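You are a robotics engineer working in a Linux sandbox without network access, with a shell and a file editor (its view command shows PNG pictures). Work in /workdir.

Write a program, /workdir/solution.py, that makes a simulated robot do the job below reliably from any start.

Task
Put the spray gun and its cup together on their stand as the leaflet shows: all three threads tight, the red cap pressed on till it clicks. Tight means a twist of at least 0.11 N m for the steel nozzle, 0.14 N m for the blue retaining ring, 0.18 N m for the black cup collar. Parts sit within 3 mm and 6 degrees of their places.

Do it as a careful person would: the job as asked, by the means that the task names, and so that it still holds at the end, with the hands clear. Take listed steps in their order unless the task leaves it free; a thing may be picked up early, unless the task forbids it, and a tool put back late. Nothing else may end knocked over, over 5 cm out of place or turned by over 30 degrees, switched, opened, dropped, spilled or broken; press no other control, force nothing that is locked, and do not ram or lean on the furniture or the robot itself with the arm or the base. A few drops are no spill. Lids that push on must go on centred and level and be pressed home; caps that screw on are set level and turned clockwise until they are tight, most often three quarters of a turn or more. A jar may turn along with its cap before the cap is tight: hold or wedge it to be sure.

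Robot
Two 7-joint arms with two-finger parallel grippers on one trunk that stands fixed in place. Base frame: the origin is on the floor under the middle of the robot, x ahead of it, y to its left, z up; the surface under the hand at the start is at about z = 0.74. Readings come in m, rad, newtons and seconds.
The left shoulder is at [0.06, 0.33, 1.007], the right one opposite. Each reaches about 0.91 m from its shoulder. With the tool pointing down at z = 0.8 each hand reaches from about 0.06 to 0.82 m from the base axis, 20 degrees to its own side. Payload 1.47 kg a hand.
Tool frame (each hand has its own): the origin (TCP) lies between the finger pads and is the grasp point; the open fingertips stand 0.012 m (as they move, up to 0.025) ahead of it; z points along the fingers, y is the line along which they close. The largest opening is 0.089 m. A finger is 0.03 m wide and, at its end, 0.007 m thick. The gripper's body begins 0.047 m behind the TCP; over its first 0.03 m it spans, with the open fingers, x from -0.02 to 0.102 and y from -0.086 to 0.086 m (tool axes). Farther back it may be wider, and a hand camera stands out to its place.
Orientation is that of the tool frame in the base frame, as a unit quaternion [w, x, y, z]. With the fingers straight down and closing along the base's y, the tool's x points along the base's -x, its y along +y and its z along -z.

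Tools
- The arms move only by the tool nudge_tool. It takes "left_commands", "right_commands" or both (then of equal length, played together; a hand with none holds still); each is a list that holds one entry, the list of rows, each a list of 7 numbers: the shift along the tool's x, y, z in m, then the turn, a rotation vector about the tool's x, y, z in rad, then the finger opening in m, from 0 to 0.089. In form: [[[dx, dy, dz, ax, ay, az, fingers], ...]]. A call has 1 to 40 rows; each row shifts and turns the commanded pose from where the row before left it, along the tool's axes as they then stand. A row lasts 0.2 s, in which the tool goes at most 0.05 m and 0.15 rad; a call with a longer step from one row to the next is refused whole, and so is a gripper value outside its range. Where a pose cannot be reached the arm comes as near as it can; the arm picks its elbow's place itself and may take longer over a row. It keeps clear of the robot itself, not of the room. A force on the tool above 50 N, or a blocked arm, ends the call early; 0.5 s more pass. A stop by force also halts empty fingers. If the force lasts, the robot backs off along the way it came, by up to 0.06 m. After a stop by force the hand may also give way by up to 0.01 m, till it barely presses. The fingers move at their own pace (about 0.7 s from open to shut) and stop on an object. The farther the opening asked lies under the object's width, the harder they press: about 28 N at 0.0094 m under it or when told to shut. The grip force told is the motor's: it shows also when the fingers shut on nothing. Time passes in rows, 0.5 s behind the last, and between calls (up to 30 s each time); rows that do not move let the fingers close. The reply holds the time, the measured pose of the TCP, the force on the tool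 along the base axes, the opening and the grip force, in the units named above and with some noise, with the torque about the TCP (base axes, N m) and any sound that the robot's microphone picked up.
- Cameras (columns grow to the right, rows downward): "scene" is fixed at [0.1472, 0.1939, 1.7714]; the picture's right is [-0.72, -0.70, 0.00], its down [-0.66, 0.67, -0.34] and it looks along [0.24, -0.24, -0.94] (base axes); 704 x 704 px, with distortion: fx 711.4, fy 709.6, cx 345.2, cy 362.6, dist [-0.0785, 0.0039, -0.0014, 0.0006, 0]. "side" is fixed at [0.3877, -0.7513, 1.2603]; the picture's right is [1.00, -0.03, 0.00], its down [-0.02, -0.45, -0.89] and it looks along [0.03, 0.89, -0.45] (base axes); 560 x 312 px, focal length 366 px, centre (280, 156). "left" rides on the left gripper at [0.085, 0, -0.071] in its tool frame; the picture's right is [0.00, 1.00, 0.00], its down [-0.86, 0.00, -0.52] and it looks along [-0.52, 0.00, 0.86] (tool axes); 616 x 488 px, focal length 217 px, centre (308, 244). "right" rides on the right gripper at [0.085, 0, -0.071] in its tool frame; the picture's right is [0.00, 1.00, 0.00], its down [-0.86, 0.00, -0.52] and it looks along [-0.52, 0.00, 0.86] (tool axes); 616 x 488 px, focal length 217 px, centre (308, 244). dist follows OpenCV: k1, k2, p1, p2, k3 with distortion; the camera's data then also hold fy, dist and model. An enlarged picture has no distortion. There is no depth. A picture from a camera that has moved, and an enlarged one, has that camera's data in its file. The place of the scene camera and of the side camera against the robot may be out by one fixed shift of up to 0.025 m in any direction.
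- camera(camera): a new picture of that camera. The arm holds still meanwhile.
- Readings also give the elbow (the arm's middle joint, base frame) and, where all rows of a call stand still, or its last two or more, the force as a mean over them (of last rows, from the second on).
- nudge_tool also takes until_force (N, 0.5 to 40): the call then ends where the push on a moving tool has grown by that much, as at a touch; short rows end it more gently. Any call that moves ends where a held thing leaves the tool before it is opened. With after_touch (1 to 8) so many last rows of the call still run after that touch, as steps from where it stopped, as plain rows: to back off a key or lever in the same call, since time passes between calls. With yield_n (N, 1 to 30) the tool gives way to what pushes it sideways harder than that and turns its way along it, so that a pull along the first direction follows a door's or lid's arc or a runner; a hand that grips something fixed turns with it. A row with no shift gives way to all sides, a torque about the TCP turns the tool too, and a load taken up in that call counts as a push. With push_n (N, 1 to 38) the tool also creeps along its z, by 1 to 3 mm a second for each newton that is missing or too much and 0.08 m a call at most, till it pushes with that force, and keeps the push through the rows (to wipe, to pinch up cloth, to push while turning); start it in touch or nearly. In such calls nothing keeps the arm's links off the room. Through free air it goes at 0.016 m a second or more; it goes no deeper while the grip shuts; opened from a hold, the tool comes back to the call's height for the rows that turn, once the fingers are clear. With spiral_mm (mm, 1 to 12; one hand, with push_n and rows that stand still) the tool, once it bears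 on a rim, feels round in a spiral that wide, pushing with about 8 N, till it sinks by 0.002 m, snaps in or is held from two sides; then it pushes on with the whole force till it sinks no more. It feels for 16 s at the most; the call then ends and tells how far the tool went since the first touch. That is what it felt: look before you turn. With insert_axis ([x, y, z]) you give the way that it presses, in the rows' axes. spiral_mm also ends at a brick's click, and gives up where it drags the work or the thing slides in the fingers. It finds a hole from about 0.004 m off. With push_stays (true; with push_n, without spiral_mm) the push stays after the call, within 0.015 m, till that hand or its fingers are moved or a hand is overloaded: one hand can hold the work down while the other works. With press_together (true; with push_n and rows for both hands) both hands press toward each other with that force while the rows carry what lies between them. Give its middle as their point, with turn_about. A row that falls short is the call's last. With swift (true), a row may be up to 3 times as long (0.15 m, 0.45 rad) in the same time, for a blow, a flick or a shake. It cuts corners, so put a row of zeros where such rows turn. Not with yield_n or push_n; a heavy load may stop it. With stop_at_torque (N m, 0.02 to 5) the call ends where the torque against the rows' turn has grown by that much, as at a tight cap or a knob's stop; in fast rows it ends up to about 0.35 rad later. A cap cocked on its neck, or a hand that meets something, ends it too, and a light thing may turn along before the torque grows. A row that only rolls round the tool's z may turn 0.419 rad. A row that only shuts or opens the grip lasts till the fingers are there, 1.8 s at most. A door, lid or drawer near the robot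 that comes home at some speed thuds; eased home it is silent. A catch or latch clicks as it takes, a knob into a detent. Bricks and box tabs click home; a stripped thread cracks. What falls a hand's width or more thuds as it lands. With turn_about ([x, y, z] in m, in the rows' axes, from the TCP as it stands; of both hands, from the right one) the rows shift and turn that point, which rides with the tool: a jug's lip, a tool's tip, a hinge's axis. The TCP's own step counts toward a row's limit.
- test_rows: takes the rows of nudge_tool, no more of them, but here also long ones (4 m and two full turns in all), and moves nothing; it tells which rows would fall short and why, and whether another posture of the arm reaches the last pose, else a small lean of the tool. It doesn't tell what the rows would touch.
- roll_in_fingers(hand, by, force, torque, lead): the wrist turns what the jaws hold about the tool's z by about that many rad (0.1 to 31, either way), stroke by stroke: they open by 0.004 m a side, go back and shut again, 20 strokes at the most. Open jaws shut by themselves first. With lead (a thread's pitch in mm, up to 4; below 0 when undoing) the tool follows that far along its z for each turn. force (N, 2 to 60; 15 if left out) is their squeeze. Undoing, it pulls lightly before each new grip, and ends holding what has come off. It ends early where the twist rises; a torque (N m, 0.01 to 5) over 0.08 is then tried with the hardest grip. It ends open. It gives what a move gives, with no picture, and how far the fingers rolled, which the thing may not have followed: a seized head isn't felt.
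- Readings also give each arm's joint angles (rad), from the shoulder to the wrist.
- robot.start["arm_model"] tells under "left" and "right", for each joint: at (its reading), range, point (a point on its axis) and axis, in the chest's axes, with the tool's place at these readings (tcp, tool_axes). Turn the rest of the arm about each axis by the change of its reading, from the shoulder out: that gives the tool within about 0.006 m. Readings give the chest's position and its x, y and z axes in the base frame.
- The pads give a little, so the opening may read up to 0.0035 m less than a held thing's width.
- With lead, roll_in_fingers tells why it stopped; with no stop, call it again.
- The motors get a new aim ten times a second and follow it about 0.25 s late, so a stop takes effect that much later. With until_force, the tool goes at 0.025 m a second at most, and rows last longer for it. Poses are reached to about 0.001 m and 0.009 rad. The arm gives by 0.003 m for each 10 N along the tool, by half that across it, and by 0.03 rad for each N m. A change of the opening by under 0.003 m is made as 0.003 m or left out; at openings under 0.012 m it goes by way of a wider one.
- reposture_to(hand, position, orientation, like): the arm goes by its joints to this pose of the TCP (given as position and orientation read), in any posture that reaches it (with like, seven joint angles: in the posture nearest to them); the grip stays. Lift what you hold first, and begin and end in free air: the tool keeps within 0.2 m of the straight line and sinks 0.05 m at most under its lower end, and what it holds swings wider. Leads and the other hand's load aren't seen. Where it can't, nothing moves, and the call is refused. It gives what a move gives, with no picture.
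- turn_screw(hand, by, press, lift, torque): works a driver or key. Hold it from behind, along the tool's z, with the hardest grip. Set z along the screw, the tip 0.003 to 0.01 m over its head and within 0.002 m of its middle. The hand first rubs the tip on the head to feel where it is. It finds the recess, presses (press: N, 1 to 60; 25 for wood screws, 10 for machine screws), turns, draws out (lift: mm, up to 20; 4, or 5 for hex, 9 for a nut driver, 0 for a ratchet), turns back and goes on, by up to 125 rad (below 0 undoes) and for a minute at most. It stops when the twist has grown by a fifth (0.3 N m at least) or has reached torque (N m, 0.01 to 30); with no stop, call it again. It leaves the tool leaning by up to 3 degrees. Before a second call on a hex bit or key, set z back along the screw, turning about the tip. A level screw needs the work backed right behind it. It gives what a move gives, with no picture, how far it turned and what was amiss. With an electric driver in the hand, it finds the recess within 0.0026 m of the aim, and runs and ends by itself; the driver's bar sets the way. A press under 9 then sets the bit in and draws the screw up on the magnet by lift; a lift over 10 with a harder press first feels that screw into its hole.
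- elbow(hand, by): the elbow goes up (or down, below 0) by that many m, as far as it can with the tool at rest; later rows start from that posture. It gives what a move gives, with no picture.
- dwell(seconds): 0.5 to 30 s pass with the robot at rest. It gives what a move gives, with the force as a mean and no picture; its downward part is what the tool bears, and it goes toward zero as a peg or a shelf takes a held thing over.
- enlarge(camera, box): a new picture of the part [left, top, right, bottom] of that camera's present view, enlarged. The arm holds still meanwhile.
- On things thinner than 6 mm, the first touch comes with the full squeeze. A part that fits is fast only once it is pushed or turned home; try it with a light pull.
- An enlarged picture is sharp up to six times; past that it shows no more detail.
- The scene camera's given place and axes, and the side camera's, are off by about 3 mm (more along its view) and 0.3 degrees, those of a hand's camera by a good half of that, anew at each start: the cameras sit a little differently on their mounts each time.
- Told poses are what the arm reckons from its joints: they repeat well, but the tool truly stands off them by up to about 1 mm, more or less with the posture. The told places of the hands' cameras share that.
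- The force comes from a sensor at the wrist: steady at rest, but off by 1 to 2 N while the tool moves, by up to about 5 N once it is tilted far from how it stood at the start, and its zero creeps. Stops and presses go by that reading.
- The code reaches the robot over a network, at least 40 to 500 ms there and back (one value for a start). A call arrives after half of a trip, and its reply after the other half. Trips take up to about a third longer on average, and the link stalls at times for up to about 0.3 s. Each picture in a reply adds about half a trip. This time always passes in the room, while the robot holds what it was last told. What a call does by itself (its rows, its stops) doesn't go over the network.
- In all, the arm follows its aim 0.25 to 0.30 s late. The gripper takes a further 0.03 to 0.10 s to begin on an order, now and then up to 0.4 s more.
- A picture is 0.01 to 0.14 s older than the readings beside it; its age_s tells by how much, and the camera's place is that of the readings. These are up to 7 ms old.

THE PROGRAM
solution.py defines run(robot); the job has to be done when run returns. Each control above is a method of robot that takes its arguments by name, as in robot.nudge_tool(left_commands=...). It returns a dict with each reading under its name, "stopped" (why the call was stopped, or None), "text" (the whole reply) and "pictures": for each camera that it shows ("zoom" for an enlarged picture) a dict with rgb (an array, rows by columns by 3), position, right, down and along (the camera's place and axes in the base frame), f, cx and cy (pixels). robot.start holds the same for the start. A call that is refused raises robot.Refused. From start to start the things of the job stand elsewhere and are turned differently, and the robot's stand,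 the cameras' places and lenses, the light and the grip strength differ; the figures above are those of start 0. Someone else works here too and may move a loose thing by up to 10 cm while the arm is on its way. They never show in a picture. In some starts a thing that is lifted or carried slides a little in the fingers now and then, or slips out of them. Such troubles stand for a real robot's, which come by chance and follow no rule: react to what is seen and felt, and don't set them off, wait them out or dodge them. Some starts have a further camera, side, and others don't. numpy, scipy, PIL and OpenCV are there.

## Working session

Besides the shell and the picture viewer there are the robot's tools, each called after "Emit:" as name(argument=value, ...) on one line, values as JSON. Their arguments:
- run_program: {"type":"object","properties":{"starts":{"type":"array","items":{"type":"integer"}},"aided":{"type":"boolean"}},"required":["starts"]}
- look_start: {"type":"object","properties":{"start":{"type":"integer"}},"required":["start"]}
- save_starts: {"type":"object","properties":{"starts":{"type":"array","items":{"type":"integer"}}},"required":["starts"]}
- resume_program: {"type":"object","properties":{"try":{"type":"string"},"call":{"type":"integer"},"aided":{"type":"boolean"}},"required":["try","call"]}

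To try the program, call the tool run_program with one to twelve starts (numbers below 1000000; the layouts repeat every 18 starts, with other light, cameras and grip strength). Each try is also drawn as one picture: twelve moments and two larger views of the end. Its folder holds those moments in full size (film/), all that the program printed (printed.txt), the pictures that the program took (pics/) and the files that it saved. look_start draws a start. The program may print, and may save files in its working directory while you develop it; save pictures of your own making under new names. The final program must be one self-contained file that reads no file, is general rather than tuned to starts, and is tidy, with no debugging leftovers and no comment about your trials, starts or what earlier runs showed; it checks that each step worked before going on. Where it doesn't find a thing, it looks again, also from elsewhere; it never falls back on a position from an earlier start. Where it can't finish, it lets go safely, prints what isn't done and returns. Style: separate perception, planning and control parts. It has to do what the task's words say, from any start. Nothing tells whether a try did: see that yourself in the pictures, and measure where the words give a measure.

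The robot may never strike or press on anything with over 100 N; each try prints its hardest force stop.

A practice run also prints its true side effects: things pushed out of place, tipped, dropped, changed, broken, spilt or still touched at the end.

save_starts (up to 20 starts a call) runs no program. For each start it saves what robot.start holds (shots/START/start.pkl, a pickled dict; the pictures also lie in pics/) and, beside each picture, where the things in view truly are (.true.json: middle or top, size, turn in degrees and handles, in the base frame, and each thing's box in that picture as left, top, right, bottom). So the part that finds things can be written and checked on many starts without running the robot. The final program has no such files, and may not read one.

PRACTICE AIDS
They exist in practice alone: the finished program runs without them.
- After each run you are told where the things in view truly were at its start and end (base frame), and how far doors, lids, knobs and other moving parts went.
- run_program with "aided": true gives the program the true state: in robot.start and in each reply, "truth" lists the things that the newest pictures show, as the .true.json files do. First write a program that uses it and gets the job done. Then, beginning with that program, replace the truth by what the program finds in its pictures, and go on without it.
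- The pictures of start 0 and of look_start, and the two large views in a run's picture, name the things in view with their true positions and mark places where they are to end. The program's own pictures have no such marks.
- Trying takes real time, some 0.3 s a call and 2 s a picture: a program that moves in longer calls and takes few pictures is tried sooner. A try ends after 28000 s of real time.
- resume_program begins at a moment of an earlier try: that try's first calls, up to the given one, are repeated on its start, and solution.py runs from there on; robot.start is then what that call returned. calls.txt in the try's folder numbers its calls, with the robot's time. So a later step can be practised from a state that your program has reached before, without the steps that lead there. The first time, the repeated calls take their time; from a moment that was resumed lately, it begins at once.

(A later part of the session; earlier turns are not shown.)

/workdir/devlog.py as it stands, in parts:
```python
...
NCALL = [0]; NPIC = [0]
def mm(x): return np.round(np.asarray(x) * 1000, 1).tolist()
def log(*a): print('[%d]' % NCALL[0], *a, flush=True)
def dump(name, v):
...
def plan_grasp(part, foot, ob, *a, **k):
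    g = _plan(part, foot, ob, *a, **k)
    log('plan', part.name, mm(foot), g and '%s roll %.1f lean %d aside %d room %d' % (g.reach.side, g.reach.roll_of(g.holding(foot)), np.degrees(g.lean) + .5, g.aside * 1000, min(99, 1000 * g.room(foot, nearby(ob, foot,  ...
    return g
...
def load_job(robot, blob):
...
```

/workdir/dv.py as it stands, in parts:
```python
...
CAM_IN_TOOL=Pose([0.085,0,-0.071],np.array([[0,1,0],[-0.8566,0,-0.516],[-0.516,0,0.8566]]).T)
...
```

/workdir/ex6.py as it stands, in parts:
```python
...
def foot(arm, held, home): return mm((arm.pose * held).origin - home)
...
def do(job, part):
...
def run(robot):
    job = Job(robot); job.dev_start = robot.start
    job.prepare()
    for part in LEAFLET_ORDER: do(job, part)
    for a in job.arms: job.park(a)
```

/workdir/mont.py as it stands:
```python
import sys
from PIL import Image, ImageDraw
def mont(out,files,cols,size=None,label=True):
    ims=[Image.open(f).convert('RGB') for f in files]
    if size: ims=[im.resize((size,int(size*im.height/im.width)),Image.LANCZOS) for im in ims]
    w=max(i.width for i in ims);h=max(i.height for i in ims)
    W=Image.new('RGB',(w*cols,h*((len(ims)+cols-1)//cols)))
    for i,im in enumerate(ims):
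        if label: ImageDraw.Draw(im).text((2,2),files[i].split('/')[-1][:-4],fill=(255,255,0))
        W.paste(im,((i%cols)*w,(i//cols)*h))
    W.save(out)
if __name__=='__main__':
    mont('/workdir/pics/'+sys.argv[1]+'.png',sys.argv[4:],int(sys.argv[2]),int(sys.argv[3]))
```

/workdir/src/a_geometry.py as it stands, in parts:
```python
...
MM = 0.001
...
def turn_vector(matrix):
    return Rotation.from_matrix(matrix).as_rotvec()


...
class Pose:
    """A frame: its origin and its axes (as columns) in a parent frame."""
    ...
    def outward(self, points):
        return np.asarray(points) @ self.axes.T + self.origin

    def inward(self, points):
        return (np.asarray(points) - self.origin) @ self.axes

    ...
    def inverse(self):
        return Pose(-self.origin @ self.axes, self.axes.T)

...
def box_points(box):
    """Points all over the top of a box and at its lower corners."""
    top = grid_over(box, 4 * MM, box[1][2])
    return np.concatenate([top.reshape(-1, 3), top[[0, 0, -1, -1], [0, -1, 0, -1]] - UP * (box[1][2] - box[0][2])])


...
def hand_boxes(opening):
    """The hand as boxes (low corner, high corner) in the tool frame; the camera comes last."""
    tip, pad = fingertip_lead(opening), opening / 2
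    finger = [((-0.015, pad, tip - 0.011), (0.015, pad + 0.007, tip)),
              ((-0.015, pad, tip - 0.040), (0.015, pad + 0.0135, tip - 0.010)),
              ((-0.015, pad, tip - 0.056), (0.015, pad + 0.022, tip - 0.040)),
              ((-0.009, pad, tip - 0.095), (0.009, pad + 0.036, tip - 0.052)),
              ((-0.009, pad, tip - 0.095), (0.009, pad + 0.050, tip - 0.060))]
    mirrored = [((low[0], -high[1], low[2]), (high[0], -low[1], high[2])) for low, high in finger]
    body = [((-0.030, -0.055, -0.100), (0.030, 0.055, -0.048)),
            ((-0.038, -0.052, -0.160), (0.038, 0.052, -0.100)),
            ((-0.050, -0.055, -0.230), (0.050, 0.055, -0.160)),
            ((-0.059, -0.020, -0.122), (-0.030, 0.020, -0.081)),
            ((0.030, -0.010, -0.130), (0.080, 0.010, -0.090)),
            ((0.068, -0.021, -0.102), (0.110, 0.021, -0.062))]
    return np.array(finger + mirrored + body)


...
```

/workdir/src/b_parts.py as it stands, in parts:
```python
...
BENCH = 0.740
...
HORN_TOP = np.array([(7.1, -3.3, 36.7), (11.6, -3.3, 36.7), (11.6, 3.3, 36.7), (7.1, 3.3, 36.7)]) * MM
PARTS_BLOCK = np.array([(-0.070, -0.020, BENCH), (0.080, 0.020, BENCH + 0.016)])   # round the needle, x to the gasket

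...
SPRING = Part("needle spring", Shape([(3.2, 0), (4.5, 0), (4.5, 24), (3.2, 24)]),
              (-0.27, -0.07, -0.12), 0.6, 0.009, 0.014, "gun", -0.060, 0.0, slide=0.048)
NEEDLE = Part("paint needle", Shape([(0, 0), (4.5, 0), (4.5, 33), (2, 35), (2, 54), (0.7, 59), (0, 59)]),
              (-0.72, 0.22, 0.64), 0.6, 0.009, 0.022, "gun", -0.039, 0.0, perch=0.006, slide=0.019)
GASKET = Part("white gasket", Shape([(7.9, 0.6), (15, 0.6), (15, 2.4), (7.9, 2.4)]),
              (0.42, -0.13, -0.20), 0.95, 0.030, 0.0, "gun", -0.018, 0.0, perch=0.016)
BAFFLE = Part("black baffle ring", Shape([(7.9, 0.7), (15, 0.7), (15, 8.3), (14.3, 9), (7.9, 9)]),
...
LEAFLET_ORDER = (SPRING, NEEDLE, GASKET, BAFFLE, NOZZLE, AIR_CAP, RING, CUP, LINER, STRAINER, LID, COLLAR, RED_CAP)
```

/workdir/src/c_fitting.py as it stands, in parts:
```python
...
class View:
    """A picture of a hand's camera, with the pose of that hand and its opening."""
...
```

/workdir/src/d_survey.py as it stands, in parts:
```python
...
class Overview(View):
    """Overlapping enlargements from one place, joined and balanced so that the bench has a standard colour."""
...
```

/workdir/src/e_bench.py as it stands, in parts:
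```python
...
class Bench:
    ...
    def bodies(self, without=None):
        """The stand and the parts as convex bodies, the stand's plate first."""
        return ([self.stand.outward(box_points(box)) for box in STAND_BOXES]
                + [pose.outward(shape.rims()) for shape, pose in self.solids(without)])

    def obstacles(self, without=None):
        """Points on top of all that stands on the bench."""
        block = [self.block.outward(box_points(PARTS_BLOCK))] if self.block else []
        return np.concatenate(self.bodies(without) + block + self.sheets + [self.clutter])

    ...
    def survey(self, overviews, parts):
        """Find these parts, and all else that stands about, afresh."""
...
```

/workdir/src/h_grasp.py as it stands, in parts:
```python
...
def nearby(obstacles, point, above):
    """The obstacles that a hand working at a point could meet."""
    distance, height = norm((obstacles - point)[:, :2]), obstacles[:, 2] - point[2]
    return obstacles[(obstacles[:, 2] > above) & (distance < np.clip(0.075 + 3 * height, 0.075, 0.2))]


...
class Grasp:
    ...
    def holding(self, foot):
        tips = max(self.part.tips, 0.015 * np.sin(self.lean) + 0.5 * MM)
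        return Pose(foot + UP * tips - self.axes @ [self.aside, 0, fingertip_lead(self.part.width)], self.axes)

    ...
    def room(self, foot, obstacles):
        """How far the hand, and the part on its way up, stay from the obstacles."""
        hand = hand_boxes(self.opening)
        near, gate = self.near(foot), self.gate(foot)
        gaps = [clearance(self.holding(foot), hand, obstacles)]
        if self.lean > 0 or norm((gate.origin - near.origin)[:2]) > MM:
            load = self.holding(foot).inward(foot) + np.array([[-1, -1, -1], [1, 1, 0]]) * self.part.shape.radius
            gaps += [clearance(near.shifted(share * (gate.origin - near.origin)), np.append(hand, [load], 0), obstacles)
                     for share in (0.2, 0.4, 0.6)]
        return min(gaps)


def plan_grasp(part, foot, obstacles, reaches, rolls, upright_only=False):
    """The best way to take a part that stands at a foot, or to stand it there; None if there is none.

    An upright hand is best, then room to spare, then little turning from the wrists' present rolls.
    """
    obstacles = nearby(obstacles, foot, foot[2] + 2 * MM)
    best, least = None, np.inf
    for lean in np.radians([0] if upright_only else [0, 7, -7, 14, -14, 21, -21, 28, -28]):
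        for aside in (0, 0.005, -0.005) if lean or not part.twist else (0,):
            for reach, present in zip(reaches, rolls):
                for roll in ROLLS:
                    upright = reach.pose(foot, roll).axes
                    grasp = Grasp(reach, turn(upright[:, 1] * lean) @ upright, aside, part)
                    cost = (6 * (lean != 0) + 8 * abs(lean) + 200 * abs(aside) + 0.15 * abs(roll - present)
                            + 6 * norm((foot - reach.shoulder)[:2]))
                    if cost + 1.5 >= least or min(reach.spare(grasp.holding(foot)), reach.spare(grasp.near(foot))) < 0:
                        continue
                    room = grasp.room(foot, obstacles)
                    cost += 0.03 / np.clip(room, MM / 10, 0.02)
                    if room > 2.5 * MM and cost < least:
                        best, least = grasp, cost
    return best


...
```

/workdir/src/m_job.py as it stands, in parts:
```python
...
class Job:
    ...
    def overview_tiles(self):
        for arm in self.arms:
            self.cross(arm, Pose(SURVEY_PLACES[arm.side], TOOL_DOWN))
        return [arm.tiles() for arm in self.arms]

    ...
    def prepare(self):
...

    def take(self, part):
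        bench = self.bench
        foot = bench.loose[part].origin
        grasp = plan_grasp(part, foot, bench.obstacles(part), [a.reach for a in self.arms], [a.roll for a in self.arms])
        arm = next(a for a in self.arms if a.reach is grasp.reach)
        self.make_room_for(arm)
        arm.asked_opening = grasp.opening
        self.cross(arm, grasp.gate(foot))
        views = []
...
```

Emit:
run_program(starts=[2], aided=true)

```text
start 2: the program crashed; ended at 164 s after 107 calls; force stops 0; side effects: none; picture: runs/011_start2/film.png
truly, at the start (base frame, m): needle spring middle [0.325, 0.122, 0.752], turned 162.0 degrees; paint needle middle [0.401, 0.026, 0.775], turned -87.0 degrees; white gasket middle [0.403, -0.028, 0.757], turned -87.0 degrees; black baffle ring middle [0.612, -0.118, 0.744], turned 122.0 degrees; brass air cap middle [0.388, -0.263, 0.758], turned -123.0 degrees; grey outer cup middle [0.627, 0.311, 0.772], turned -177.0 degrees; white cup liner middle [0.385, 0.156, 0.769], turned -160.0 degrees; green strainer middle [0.431, 0.287, 0.751], turned -159.0 degrees; yellow cup lid middle [0.381, -0.143, 0.758], turned -170.0 degrees; steel nozzle middle [0.455, -0.139, 0.752], turned 128.0 degrees; blue retaining ring middle [0.649, 0.066, 0.753], turned -148.0 degrees; black cup collar middle [0.645, 0.154, 0.748], turned -12.0 degrees; red spout cap middle [0.572, -0.207, 0.748], turned -100.0 degrees; parts block middle [0.401, 0.021, 0.748], turned -87.0 degrees
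truly, at the end (base frame, m): paint needle middle [0.52, 0.005, 0.867], turned -84.0 degrees; white gasket middle [0.405, -0.029, 0.757], turned -87.0 degrees; black baffle ring middle [0.619, -0.191, 0.744], turned 122.0 degrees; brass air cap middle [0.388, -0.263, 0.758], turned -123.0 degrees; grey outer cup middle [0.627, 0.311, 0.772], turned -177.0 degrees; white cup liner middle [0.385, 0.156, 0.769], turned -160.0 degrees; green strainer middle [0.431, 0.287, 0.751], turned -159.0 degrees; yellow cup lid middle [0.381, -0.143, 0.758], turned -170.0 degrees; steel nozzle middle [0.455, -0.139, 0.752], turned 128.0 degrees; blue retaining ring middle [0.649, 0.066, 0.753], turned -148.0 degrees; black cup collar middle [0.645, 0.154, 0.748], turned -12.0 degrees; red spout cap middle [0.572, -0.207, 0.748], turned -100.0 degrees; parts block middle [0.401, 0.021, 0.748], turned -87.0 degrees; spray gun leaflet middle [0.82, 0.073, 0.873], turned -82.0 degrees; white mailer right front ear middle [0.358, 0.533, 0.741], turned to -0.0 degrees (shut 90.0, open 0.0); white mailer right inner wall middle [0.437, 0.469, 0.741], turned to 0.0 degrees (shut 90.0, open 0.0)
truly, parts that move: white mailer right front ear turns from 90 (shut) to 0 (open) degrees: -0 at the start, -0 to -0 on the way, -0 at the end; white mailer right inner wall turns from 90 (shut) to 0 (open) degrees: 0 at the start, 0 to 0 on the way, 0 at the end; white mailer right wall top turns from 90 (shut) to 0 (open) degrees: 0 at the start, 0 to 0 on the way, 0 at the end
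.7, 0.0, 39.1] seen [0.9, -0.5, 39.1] 0.8
[52]   in hand needle spring w 0.0092 grip 14.8 expected [0.7, 0.0, 39.1] seen [0.5, 0.3, 39.1] 0.73
[54]   hover [0.2, -0.2, 5.0] roll 1.54
[55]   down False [0.2, -0.1, -11.5] F [0.  0.3 0.2]
[58]   after needle spring v058 ([-0.9, -1.2, -70.0], 0, 150.0)
[58] state paint_needle
[58] plan paint needle [401.6, 27.9, 746.0] left roll 1.5 lean 0 aside 0 room 11
[60]   measure paint needle v060 ([402.1, 27.5, 746.0], 'shift', [0.4, -0.4, 0.0], 0.75)
[62]   measure paint needle v062 ([402.4, 28.2, 748.0], 'shift', [0.4, 0.7, 2.0], 0.66)
[70]   in hand paint needle w 0.0092 grip 13.0 expected [-0.4, 0.0, 46.8] seen [0.1, -0.7, 46.8] 0.73
[73]   in hand paint needle w 0.0092 grip 12.5 expected [-0.4, 0.0, 46.8] seen [0.1, -0.1, 46.8] 0.72
[77]   hover [0.5, -0.1, 5.6] roll 1.54
[78]   down False [0.6, 0.1, -20.2] F [-0.2  2.5  1.5]
[81]   after paint needle v081 ([-0.9, -1.2, -46.0], 0, -84.0)
[81] state white_gasket
[81] plan white gasket [404.1, -26.8, 756.0] right roll 5.7 lean 0 aside 0 room 33
[84]   measure white gasket v084 ([403.9, -28.6, 756.0], 'shift', [-0.3, -1.8, 0.0], 0.93)
[86]   measure white gasket v086 ([403.9, -28.5, 756.0], 'shift', [0.1, 0.1, 0.0], 0.86)
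[92]   in hand white gasket w 0.0236 grip 0.0 expected [0.5, 0.0, 27.4] seen [-0.1, -0.4, 27.4] 0.93
[95]   in hand white gasket w 0.0236 grip 0.1 expected [0.5, 0.0, 27.4] seen [2.8, -1.3, 27.4] 0.09
[99]   hover [-0.6, 0.1, 25.2] roll 5.66
[100]   down False [-0.7, 0.4, -20.2] F [0.4 0.2 0.3]
[103]   after white gasket v103 ([-115.2, -34.6, -128.0], 0, -87.0)
[103] state black_baffle_ring
[103] plan black baffle ring [613.3, -116.0, 740.0] right roll 4.1 lean 0 aside 0 room 23
[105]   measure black baffle ring v105 ([613.1, -117.1, 740.0], 'shift', [-0.3, -1.0, 0.0], 0.9)
[107]   measure black baffle ring v107 None
Traceback (most recent call last):
  File "solution.py", line 1212, in run
    for part in LEAFLET_ORDER: do(job, part)
                               ~~^^^^^^^^^^^
  File "solution.py", line 1193, in do
    arm, held = job.take(part)
                ~~~~~~~~^^^^^^
  File "solution.py", line 1085, in take
    raise Trouble(f"the {part.name} is not where it was")
<run_path>.Trouble: the black baffle ring is not where it was
```

```bash
cd /workdir && R=runs/011_start2; grep -n "" $R/calls.txt | sed -n 84,94p | cut -c1-250; python3 mont.py a 4 480 $R/v052.jpg $R/v058.jpg $R/v073.jpg $R/v081.jpg $R/v086.jpg $R/v092.jpg $R/v105.jpg $R/v107.jpg
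```

```text
84:84 130.4 s enlarge
85:85 132.4 s nudge_tool
86:86 132.4 s enlarge
87:87 133.9 s nudge_tool
88:88 135.7 s nudge_tool
89:89 136.9 s nudge_tool
90:90 138.1 s nudge_tool
91:91 139.8 s nudge_tool
92:92 139.8 s enlarge
93:93 142.1 s nudge_tool
94:94 144.2 s nudge_tool
```

View /workdir/pics/a.png

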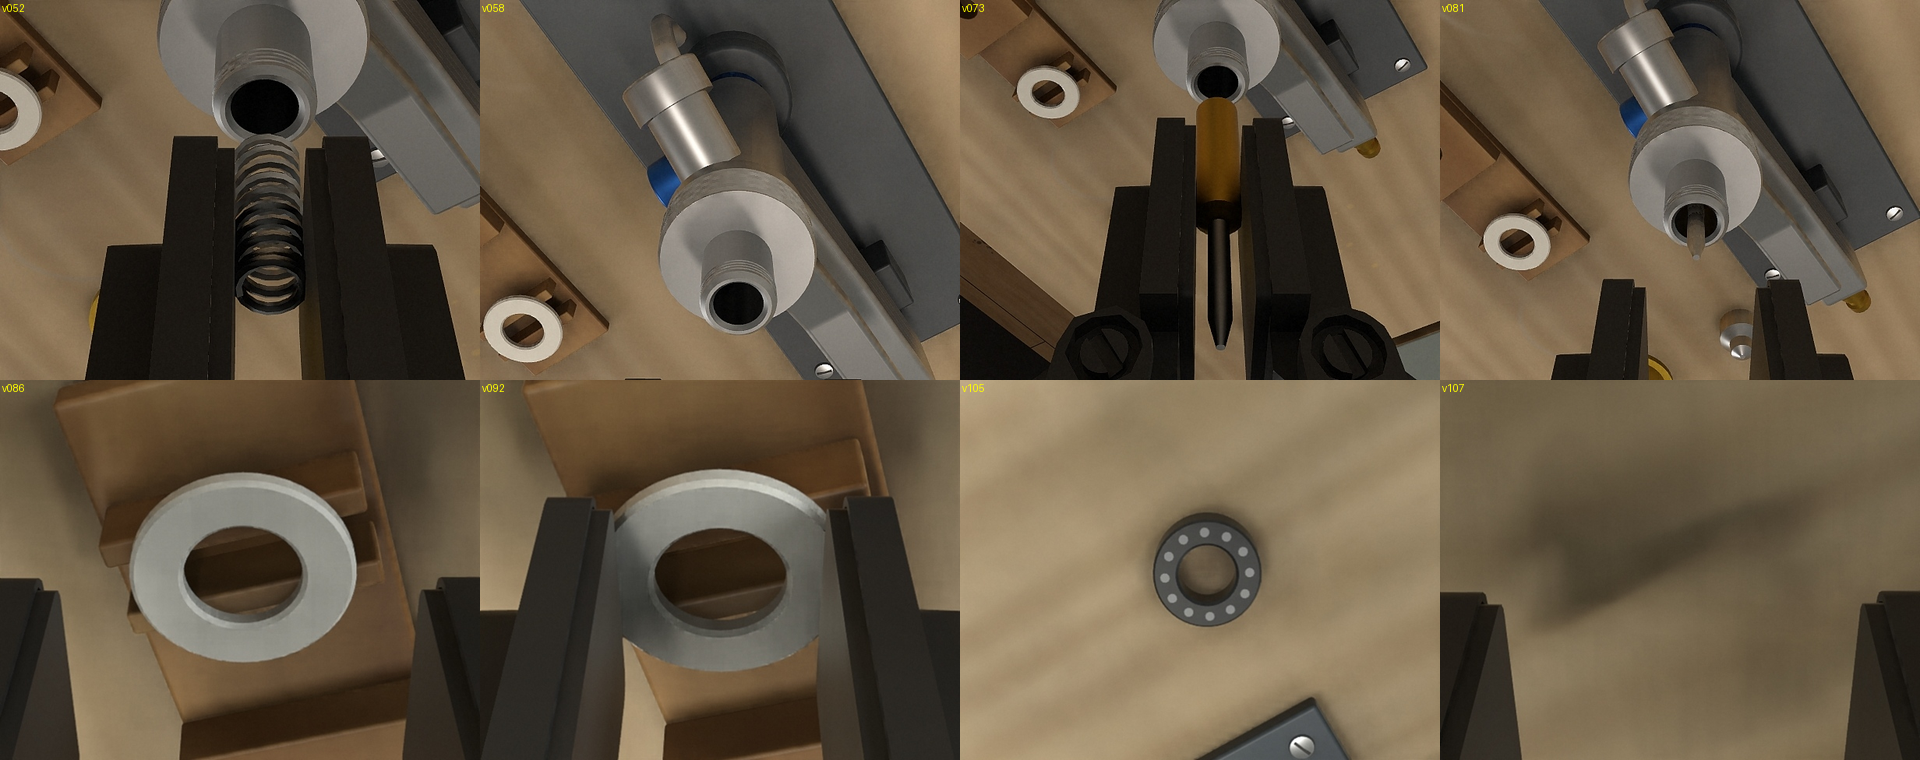

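```bash
cd /workdir && python3 - <<'E'
p='/workdir/src/b_parts.py';s=open(p).read()
s=s.replace('"gun", -0.060, 0.0, slide=0.048)','"gun", -0.070, 0.0, slide=0.058)').replace('"gun", -0.039, 0.0, perch=0.006, slide=0.019)','"gun", -0.046, 0.0, perch=0.006, slide=0.026)')
s=s.replace('0.030, 0.0, "gun", -0.018, 0.0, perch=0.016)','0.030, -0.002, "gun", -0.018, 0.0, perch=0.016, slide=0.0025)')
a=s.index('PARTS_BLOCK');b=s.index('\n',a)
s=s[:a]+'''
# The parts block round the needle's axis, with x towards the gasket: its upper deck, lower deck and rails.
BLOCK_BOXES = np.array([[(-0.070, -0.020, BENCH), (0.020, 0.020, BENCH + 0.016)],
                        [(0.020, -0.020, BENCH), (0.080, 0.020, BENCH + 0.008)],
                        [(0.047, -0.020, BENCH), (0.063, 0.020, BENCH + 0.016)]])'''+s[b:]
open(p,'w').write(s)
p='/workdir/src/e_bench.py';s=open(p).read()
s=s.replace('''        block = [self.block.outward(box_points(PARTS_BLOCK))] if self.block else []
        return np.concatenate(self.bodies(without) + block + self.sheets + [self.clutter])''','''        low = [self.clutter]
        if self.block:
            beside = (np.abs(self.block.inward(self.clutter)[:, :2] - [0.005, 0]) > [0.085, 0.03]).any(axis=1)
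            low = [self.clutter[beside]] + [self.block.outward(box_points(box)) for box in BLOCK_BOXES]
        return np.concatenate(self.bodies(without) + self.sheets + low)''')
open(p,'w').write(s)
p='/workdir/src/h_grasp.py';s=open(p).read()
s=s.replace("tips = max(self.part.tips, 0.015 * np.sin(self.lean) + 0.5 * MM)","tips = max(self.part.tips, BENCH - foot[2] + 0.015 * np.sin(self.lean))")
s=s.replace("        hand = hand_boxes(self.opening)\n","        hand = np.concatenate([hand_boxes(self.opening), hand_boxes(self.part.width)[:2]])\n")
s=s.replace("obstacles = nearby(obstacles, foot, foot[2] + 2 * MM)","obstacles = nearby(obstacles, foot, foot[2] + min(part.tips - 2 * MM, 2 * MM))")
open(p,'w').write(s)
p='/workdir/src/a_geometry.py';s=open(p).read()
s=s.replace('''    mirrored = [((low[0], -high[1], low[2]), (high[0], -low[1], high[2])) for low, high in finger]
''','''    fingers = [box for low, high in finger
               for box in ((low, high), ((low[0], -high[1], low[2]), (high[0], -low[1], high[2])))]
''').replace("np.array(finger + mirrored + body)","np.array(fingers + body)").replace("in the tool frame; the camera comes last.","in the tool frame: fingertips first, the camera last.")
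open(p,'w').write(s)
p='/workdir/src/m_job.py';s=open(p).read()
s=s.replace('''    def take(self, part):''','''    def survey(self):
        overviews = [Overview(tiles) for tiles in self.overview_tiles()]
        self.bench.survey(overviews, [part for part in LEAFLET_ORDER if part not in self.bench.fitted])

    def take(self, part):''')
open(p,'w').write(s)
p='/workdir/devlog.py';s=open(p).read()
s=s.replace("def log(*a): print('[%d]' % NCALL[0], *a, flush=True)","LOG = open('log.txt', 'w')\ndef log(*a): print('[%d]' % NCALL[0], *a, flush=True, file=LOG)")
s=s.replace("nearby(ob, foot, foot[2] + .002)","nearby(ob, foot, foot[2] + min(part.tips - .002, .002))")
open(p,'w').write(s)
p='/workdir/ex6.py';s=open(p).read()
s=s.replace('''    arm, held = job.take(part)
''','''    try: arm, held = job.take(part)
    except Trouble as t:
        log('trouble', t); job.survey(); arm, held = job.take(part)
''')
s=s.replace('''    job = Job(robot); job.dev_start = robot.start
    job.prepare()
    for part in LEAFLET_ORDER: do(job, part)''','''    if 'BLOB' in globals(): job, more = load_job(robot, BLOB)
    else:
        job = Job(robot); job.dev_start = robot.start
        job.prepare()
    for part in LEAFLET_ORDER[len(job.bench.fitted):]: do(job, part)''')
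open(p,'w').write(s)
E
cat > mkresume.py <<'E'
import sys,pickle,zlib,base64,glob
f=glob.glob(f'/workdir/runs/{sys.argv[1]}*/state_*{sys.argv[2]}.pkl')[0];b=open(f,'rb').read()
open('/workdir/blob.py','w').write('\nBLOB = %r\n'%base64.b64encode(zlib.compress(b)).decode())
print(f,'call',pickle.loads(b)['call'])
E
python3 mkresume.py 011 gasket; ./build.sh devlog.py blob.py ex6.py
```

```text
/workdir/runs/011_start2/state_white_gasket.pkl call 81
1232 solution.py
```

Emit:
resume_program(try="011_start2", call=81, aided=true)

```text
start 2: the program crashed; ended at 698 s after 266 calls; force stops 0; side effects: sg stopper is still touched; picture: runs/012_start2/film.png
truly, at the start (base frame, m): needle spring middle [0.325, 0.122, 0.752], turned 162.0 degrees; paint needle middle [0.401, 0.026, 0.775], turned -87.0 degrees; white gasket middle [0.403, -0.028, 0.757], turned -87.0 degrees; black baffle ring middle [0.612, -0.118, 0.744], turned 122.0 degrees; brass air cap middle [0.388, -0.263, 0.758], turned -123.0 degrees; grey outer cup middle [0.627, 0.311, 0.772], turned -177.0 degrees; white cup liner middle [0.385, 0.156, 0.769], turned -160.0 degrees; green strainer middle [0.431, 0.287, 0.751], turned -159.0 degrees; yellow cup lid middle [0.381, -0.143, 0.758], turned -170.0 degrees; steel nozzle middle [0.455, -0.139, 0.752], turned 128.0 degrees; blue retaining ring middle [0.649, 0.066, 0.753], turned -148.0 degrees; black cup collar middle [0.645, 0.154, 0.748], turned -12.0 degrees; red spout cap middle [0.572, -0.207, 0.748], turned -100.0 degrees; parts block middle [0.401, 0.021, 0.748], turned -87.0 degrees
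truly, at the end (base frame, m): paint needle middle [0.52, 0.005, 0.867], turned -84.0 degrees; white gasket middle [0.52, 0.005, 0.867], turned -79.0 degrees; black baffle ring middle [0.52, 0.005, 0.873], turned 149.0 degrees; brass air cap middle [0.52, 0.005, 0.897], turned -3.0 degrees; grey outer cup middle [0.52, 0.111, 0.78], turned 171.0 degrees; white cup liner middle [0.52, 0.112, 0.785], turned 13.0 degrees; green strainer middle [0.521, 0.112, 0.819], turned -11.0 degrees; yellow cup lid middle [0.521, 0.112, 0.834], turned -32.0 degrees; steel nozzle middle [0.52, 0.005, 0.891], turned 81.0 degrees; blue retaining ring middle [0.52, 0.005, 0.874], turned -168.0 degrees; black cup collar middle [0.521, 0.112, 0.826], turned 167.0 degrees; red spout cap middle [0.528, 0.071, 0.935], turned -61.0 degrees; parts block middle [0.401, 0.021, 0.748], turned -87.0 degrees; spray gun leaflet middle [0.82, 0.073, 0.873], turned -82.0 degrees; white mailer right inner wall middle [0.437, 0.469, 0.741], turned to 0.0 degrees (shut 90.0, open 0.0); white mailer right front ear middle [0.358, 0.533, 0.741], turned to -0.0 degrees (shut 90.0, open 0.0)
truly, parts that move: white mailer right front ear turns from 90 (shut) to 0 (open) degrees: -0 at the start, -0 to -0 on the way, -0 at the end; white mailer right inner wall turns from 90 (shut) to 0 (open) degrees: 0 at the start, 0 to 0 on the way, 0 at the end; white mailer right wall top turns from 90 (shut) to 0 (open) degrees: 0 at the start, 0 to 0 on the way, 0 at the end; white mailer right lid wing turns from 90 (shut) to 0 (open) degrees: 0 at the start, 0 to 0 on the way, 0 at the end
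Traceback (most recent call last):
  File "solution.py", line 1231, in run
    for part in LEAFLET_ORDER[len(job.bench.fitted):]: do(job, part)
                                                       ~~^^^^^^^^^^^
  File "solution.py", line 1211, in do
    tool = job.bring(arm, part, held); home = job.homes[arm][part.home]
  File "solution.py", line 1129, in bring
    self.cross(arm, tool(top + 0.010), held.origin[2])
    ~~~~~~~~~~^^^^^^^^^^^^^^^^^^^^^^^^^^^^^^^^^^^^^^^^
  File "solution.py", line 1048, in cross
    arm.move(*way, goal)
    ~~~~~~~~^^^^^^^^^^^^
  File "solution.py", line 1000, in move
    raise Trouble(f"the {self.side} arm fell short by {norm(miss.origin):.3f} m")
<run_path>.Trouble: the right arm fell short by 0.077 m
```

```bash
cd /workdir && cut -c1-560 runs/012_start2/log.txt | grep -v "state \|measure"
```

```text
[81] plan white gasket [404.1, -26.8, 756.0] left roll 5.4 lean 0 aside 0 room 6
[92]   in hand white gasket w 0.0299 grip 20.4 expected [0.2, 0.0, 22.0] seen [-0.3, 0.9, 22.0] 0.7
[95]   in hand white gasket w 0.0292 grip 19.4 expected [0.2, 0.0, 22.0] seen [-2.1, 0.9, 22.0] 0.71
[98]   hover [0.1, -0.3, 17.9] roll 5.43
[99]   down False [0.1, -0.3, -14.4] F [-0.8  0.4  2.9]
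[102]   after white gasket v102 ([-0.9, -1.2, -18.0], 0, -78.0)
[102] plan black baffle ring [613.3, -116.0, 740.0] right roll 4.1 lean 0 aside 0 room 23
[114]   in hand black baffle ring w 0.0299 grip 21.0 expected [0.0, 0.0, 27.9] seen [0.1, -0.8, 27.9] 0.83
[117]   in hand black baffle ring w 0.0299 grip 20.3 expected [0.0, 0.0, 27.9] seen [0.1, -0.9, 27.9] 0.82
[121]   hover [-0.3, 0.3, 17.9] roll 4.06
[122]     nudge_tool right | right joints allow a turn about the tool's z of: [2.618, -4.014] stopped in row 13 (right hand): the force on the tool changed by as much as was asked; the commanded pose now lies on the row's line, as far along as the tool got | F [ 0.1 -0.1  0.3] T [0.02 0.01 0.01]
[122]   down True [-0.1, 0.1, -1.3] F [ 0.1 -0.1  0.3]
[125]   after black baffle ring v125 ([-0.2, -0.6, -15.0], 0, 140.0)
[125] plan steel nozzle [456.0, -137.3, 740.0] left roll 5.0 lean 0 aside 0 room 13
[130] trouble the steel nozzle is not where it was
[140] plan steel nozzle [409.4, -194.4, 740.0] right roll 1.5 lean 0 aside 0 room 20
[153]   in hand steel nozzle w 0.0213 grip 20.4 expected [0.4, 0.0, 27.5] seen [-0.0, 1.1, 27.5] 0.79
[156]   in hand steel nozzle w 0.0213 grip 20.4 expected [0.4, 0.0, 27.5] seen [-0.3, 1.0, 27.5] 0.76
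[160]   hover [0.3, -0.5, 17.7] roll 1.54
[161]     nudge_tool right | right joints allow a turn about the tool's z of: [4.363, -2.094] stopped in row 14 (right hand): the force on the tool changed by as much as was asked; the commanded pose now lies on the row's line, as far along as the tool got | F [0.  0.2 0.5] T [-0.03  0.08 -0.01]
[161]   down True [-0.5, -0.6, -1.5] F [0.  0.2 0.5]
[162]     roll_in_fingers right | fingers rolled: 13.998 strokes: 6 | F [0.2 0.  0.2] T [0.01 0.01 0.  ]
[162]   rolled [-0.2, -0.4, -6.3] roll 2.98 0.032
[165]   after steel nozzle v165 ([-0.2, -0.6, -5.0], 0, 61.0)
[165] plan brass air cap [385.5, -262.5, 740.0] right roll 2.9 lean 0 aside 0 room 62
[177]   in hand brass air cap w 0.0269 grip 20.6 expected [-0.2, 0.0, 36.7] seen [-0.9, -0.3, 36.7] 0.6
[180]   in hand brass air cap w 0.0269 grip 20.4 expected [-0.2, 0.0, 36.7] seen [-1.0, 0.1, 36.7] 0.69
[184]   hover [0.1, 0.3, 22.4] roll 2.71
[185]     nudge_tool right | right joints allow a turn about the tool's z of: [3.142, -3.316] stopped in row 18 (right hand): the force on the tool changed by as much as was asked; the commanded pose now lies on the row's line, as far along as the tool got | F [ 0.1 -0.6  0.8] T [0.02 0.03 0.  ]
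[185]   down True [0.1, 0.1, -5.7] F [ 0.1 -0.6  0.8]
[188]   after brass air cap v188 ([-0.2, -0.6, -6.0], 0, -87.0)
[188] plan blue retaining ring [650.8, 67.6, 740.0] left roll 5.0 lean 0 aside 0 room 25
[201]   in hand blue retaining ring w 0.0428 grip 20.0 expected [-0.1, 0.0, 32.9] seen [0.1, 0.9, 32.9] 0.56
[204]   in hand blue retaining ring w 0.0423 grip 20.1 expected [-0.1, 0.0, 32.9] seen [0.4, -0.2, 32.9] 0.57
[208]   hover [-0.1, 0.1, 27.6] roll 4.06
[209]     nudge_tool left | left joints allow a turn about the tool's z of: [2.094, -4.538] stopped in row 25 (left hand): the force on the tool changed by as much as was asked; the commanded pose now lies on the row's line, as far along as the tool got | F [ 0.5  0.  -0.1] T [0.  0.1 0. ]
[209]   down True [-0.4, 0.5, -19.5] F [ 0.5  0.  -0.1]
[210]     roll_in_fingers left | fingers rolled: 13.998 strokes: 6 | F [ 0.2 -0.2 -0.4] T [0.02 0.06 0.  ]
[210]   rolled [-0.3, -0.6, -24.2] roll 5.5 0.0636
[213]   after blue retaining ring v213 ([-0.9, -1.2, -23.0], 0, 177.0)
[213] plan grey outer cup [629.1, 313.1, 740.0] left roll 5.4 lean 0 aside 0 room 47
[225]   in hand grey outer cup w 0.052 grip 20.9 expected [0.2, 0.0, 62.4] seen [0.9, 0.7, 62.4] 0.49
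[228]   in hand grey outer cup w 0.052 grip 20.8 expected [0.2, 0.0, 62.4] seen [1.2, 0.4, 62.4] 0.43
[232]   hover [0.3, 0.2, 18.5] roll 4.97
[233]     nudge_tool left | left joints allow a turn about the tool's z of: [1.92, -5.585] stopped in row 13 (left hand): the force on the tool changed by as much as was asked; the commanded pose now lies on the row's line, as far along as the tool got | F [0.3 0.1 0.1] T [0.04 0.03 0.01]
[233]   down True [0.7, -0.7, -0.1] F [0.3 0.1 0.1]
[236]   after grey outer cup v236 ([-1.3, -2.2, 0.0], 0, -174.0)
[236] plan white cup liner [385.9, 158.0, 740.0] left roll 5.0 lean 0 aside 0 room 43
[248]   in hand white cup liner w 0.0473 grip 11.7 expected [0.3, 0.0, 73.4] seen [0.8, -0.5, 73.4] 0.41
[251]   in hand white cup liner w 0.0473 grip 11.8 expected [0.3, 0.0, 73.4] seen [0.7, -0.8, 73.4] 0.37
[255]   hover [-0.3, 0.7, 68.7] roll 4.97
[256]   down False [-0.4, 0.4, 14.8] F [ 0.2  0.1 -0.3]
[259]   after white cup liner v259 ([-1.3, -2.2, 8.0], 0, -159.0)
[259] plan green strainer [431.9, 289.0, 740.0] left roll 5.0 lean 0 aside 0 room 99
[271]   in hand green strainer w 0.0116 grip 9.2 expected [-0.7, 0.0, 38.8] seen [-0.0, -0.1, 38.8] 0.78
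[274]   in hand green strainer w 0.0116 grip 14.0 expected [-0.7, 0.0, 38.8] seen [-0.2, 0.5, 38.8] 0.74
[278]   hover [0.1, -0.4, 70.9] roll 4.96
[279]   down False [1.1, -0.2, 59.8] F [-1.1  0.8  4.8]
[283]   after green strainer v283 ([-0.3, -1.2, 60.0], 0, -178.0)
[283] plan yellow cup lid [381.8, -140.5, 740.0] right roll 2.7 lean 0 aside 0 room 45
[296]   in hand yellow cup lid w 0.042 grip 12.0 expected [0.2, 0.0, 30.5] seen [-0.9, 0.7, 30.5] 0.83
[299]   in hand yellow cup lid w 0.042 grip 12.0 expected [0.2, 0.0, 30.5] seen [-1.2, 0.6, 30.5] 0.75
[303]   hover [-0.4, -0.5, 87.6] roll 2.69
[304]   down False [0.1, 0.5, 67.0] F [-0.4 -0.9  3.5]
[307]   after yellow cup lid v307 ([-0.8, 0.1, 68.0], 0, -157.0)
[307] plan black cup collar [647.1, 155.6, 740.0] left roll 5.2 lean 0 aside 0 room 15
[320]   in hand black cup collar w 0.0592 grip 20.5 expected [0.1, 0.0, 25.0] seen [-0.5, 0.2, 25.0] 0.5
[324]   in hand black cup collar w 0.0592 grip 20.4 expected [0.1, 0.0, 25.0] seen [0.6, 1.2, 25.0] 0.52
[328]   hover [0.1, 0.0, 109.3] roll 0.4
[329]     nudge_tool left | left joints allow a turn about the tool's z of: [6.283, -0.349] stopped in row 24 (left hand): the force on the tool changed by as much as was asked; the commanded pose now lies on the row's line, as far along as the tool got | F [ 0.5 -0.1 -0.5] T [0.01 0.08 0.  ]
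[329]   down True [-0.2, 0.5, 69.6] F [ 0.5 -0.1 -0.5]
[330]     roll_in_fingers left | fingers rolled: 13.998 strokes: 6 | F [ 0.4 -0.2 -0.3] T [0.03 0.07 0.01]
[330]   rolled [-1.2, -0.0, 70.6] roll 5.11 0.0733
[333]   after black cup collar v333 ([-0.3, -0.2, 62.0], 10, 167.0)
[333] plan red spout cap [573.1, -205.4, 740.0] right roll 2.0 lean 0 aside 0 room 21
[343]   in hand red spout cap w 0.0219 grip 20.7 expected [-0.2, 0.0, 30.0] seen [-0.3, 0.7, 30.0] 0.95
```

View /workdir/runs/012_start2/film.png

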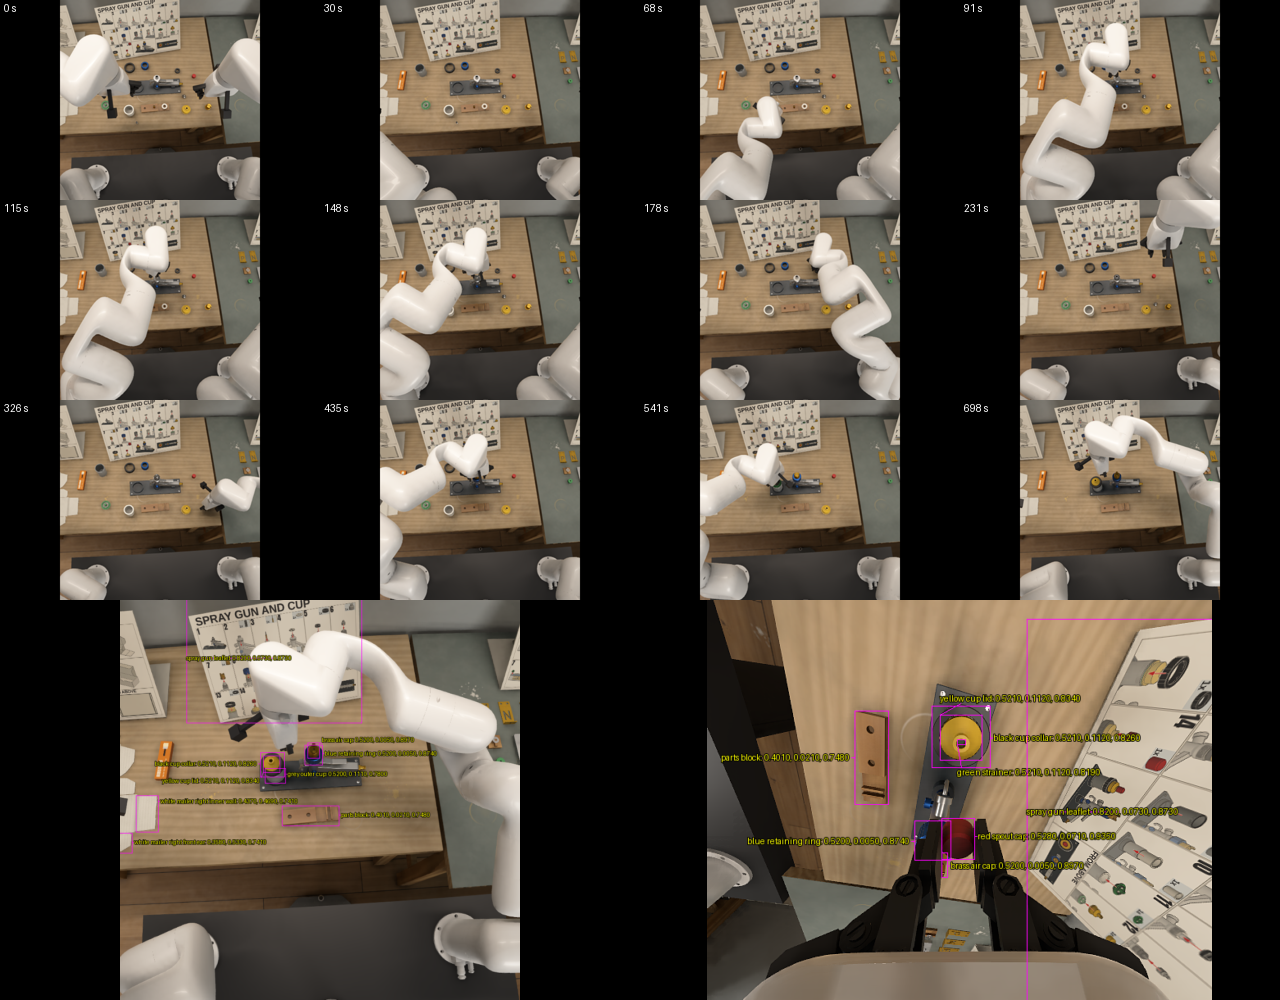

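```bash
cd /workdir && cat >> dv.py <<'E'
def lj(f):
    d=pickle.load(open(f+'.pkl','rb'));v=View({**d['pic'],'rgb':cv2.imread(f+'.jpg')[:,:,::-1].copy()},Pose(*d['tool']),d['opening'],np.zeros(6));v.camera=Pose(*d['camera']);return v
np.set_printoptions(precision=2,suppress=True,linewidth=200)
E
python3 - <<'E'
from dv import *
for n in (92,95,114,117,153,156,201,204,225,228,320,324,343):
    v=lj(f'runs/012_start2/v{n:03d}');c=v.tool.inverse()*v.told
    print(n,c.origin*1000,turn_vector(CAM_IN_TOOL.axes.T@c.axes)*1000,v.picture.get('age_s'))
E
tail -3 runs/012_start2/calls.txt; ls runs/012_start2/pics | tail -3; cat runs/012_start2/pics/$(ls runs/012_start2/pics | tail -2 | head -1) | head -c 900
R=runs/012_start2; python3 mont.py a 4 480 $R/v114.jpg $R/v156.jpg $R/v165.jpg $R/v188.jpg $R/v213.jpg $R/v324.jpg $R/v333.jpg $R/v343.jpg
```

```text
92 [ 84.61   0.99 -71.33] [-1.23  1.67 -0.96] 0.078
95 [ 84.55   0.87 -71.15] [-0.85  0.53 -0.46] 0.094
114 [ 85.41  -0.95 -69.94] [-1.69  0.92 -0.96] 0.095
117 [ 85.69  -0.94 -70.05] [-2.42  0.62 -0.87] 0.091
153 [ 85.44   0.92 -70.03] [-0.07  1.62 -0.67] 0.088
156 [ 85.13   0.87 -69.85] [-1.06  1.09  0.72] 0.089
201 [ 84.21   0.56 -71.33] [-0.59  0.62 -1.17] 0.082
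204 [ 84.3   -0.33 -71.12] [-1.45  0.57 -2.91] 0.099
225 [ 84.22   0.77 -71.18] [-2.72  0.53 -0.7 ] 0.097
228 [ 84.29   0.28 -71.34] [-2.03  1.64 -2.29] 0.081
320 [ 84.18   0.08 -71.27] [-0.59  1.43 -0.78] 0.078
324 [ 85.36   0.63 -71.26] [-0.63  0.34 -1.12] 0.082
343 [ 85.98   0.79 -70.03] [-0.82 -0.88 -0.55] 0.111
345 696.2 s nudge_tool
346 697.0 s nudge_tool
347 697.8 s nudge_tool
381_zoom.png
386_zoom.json
386_zoom.png
{"position": [0.5877, -0.1228, 0.8403], "right": [0.9831, -0.1831, 0.0015], "down": [-0.1578, -0.8431, 0.5141], "along": [-0.0928, -0.5056, -0.8578], "f": 1307.4, "cx": 320.0, "cy": -24.1, "age_s": 0.111}
```

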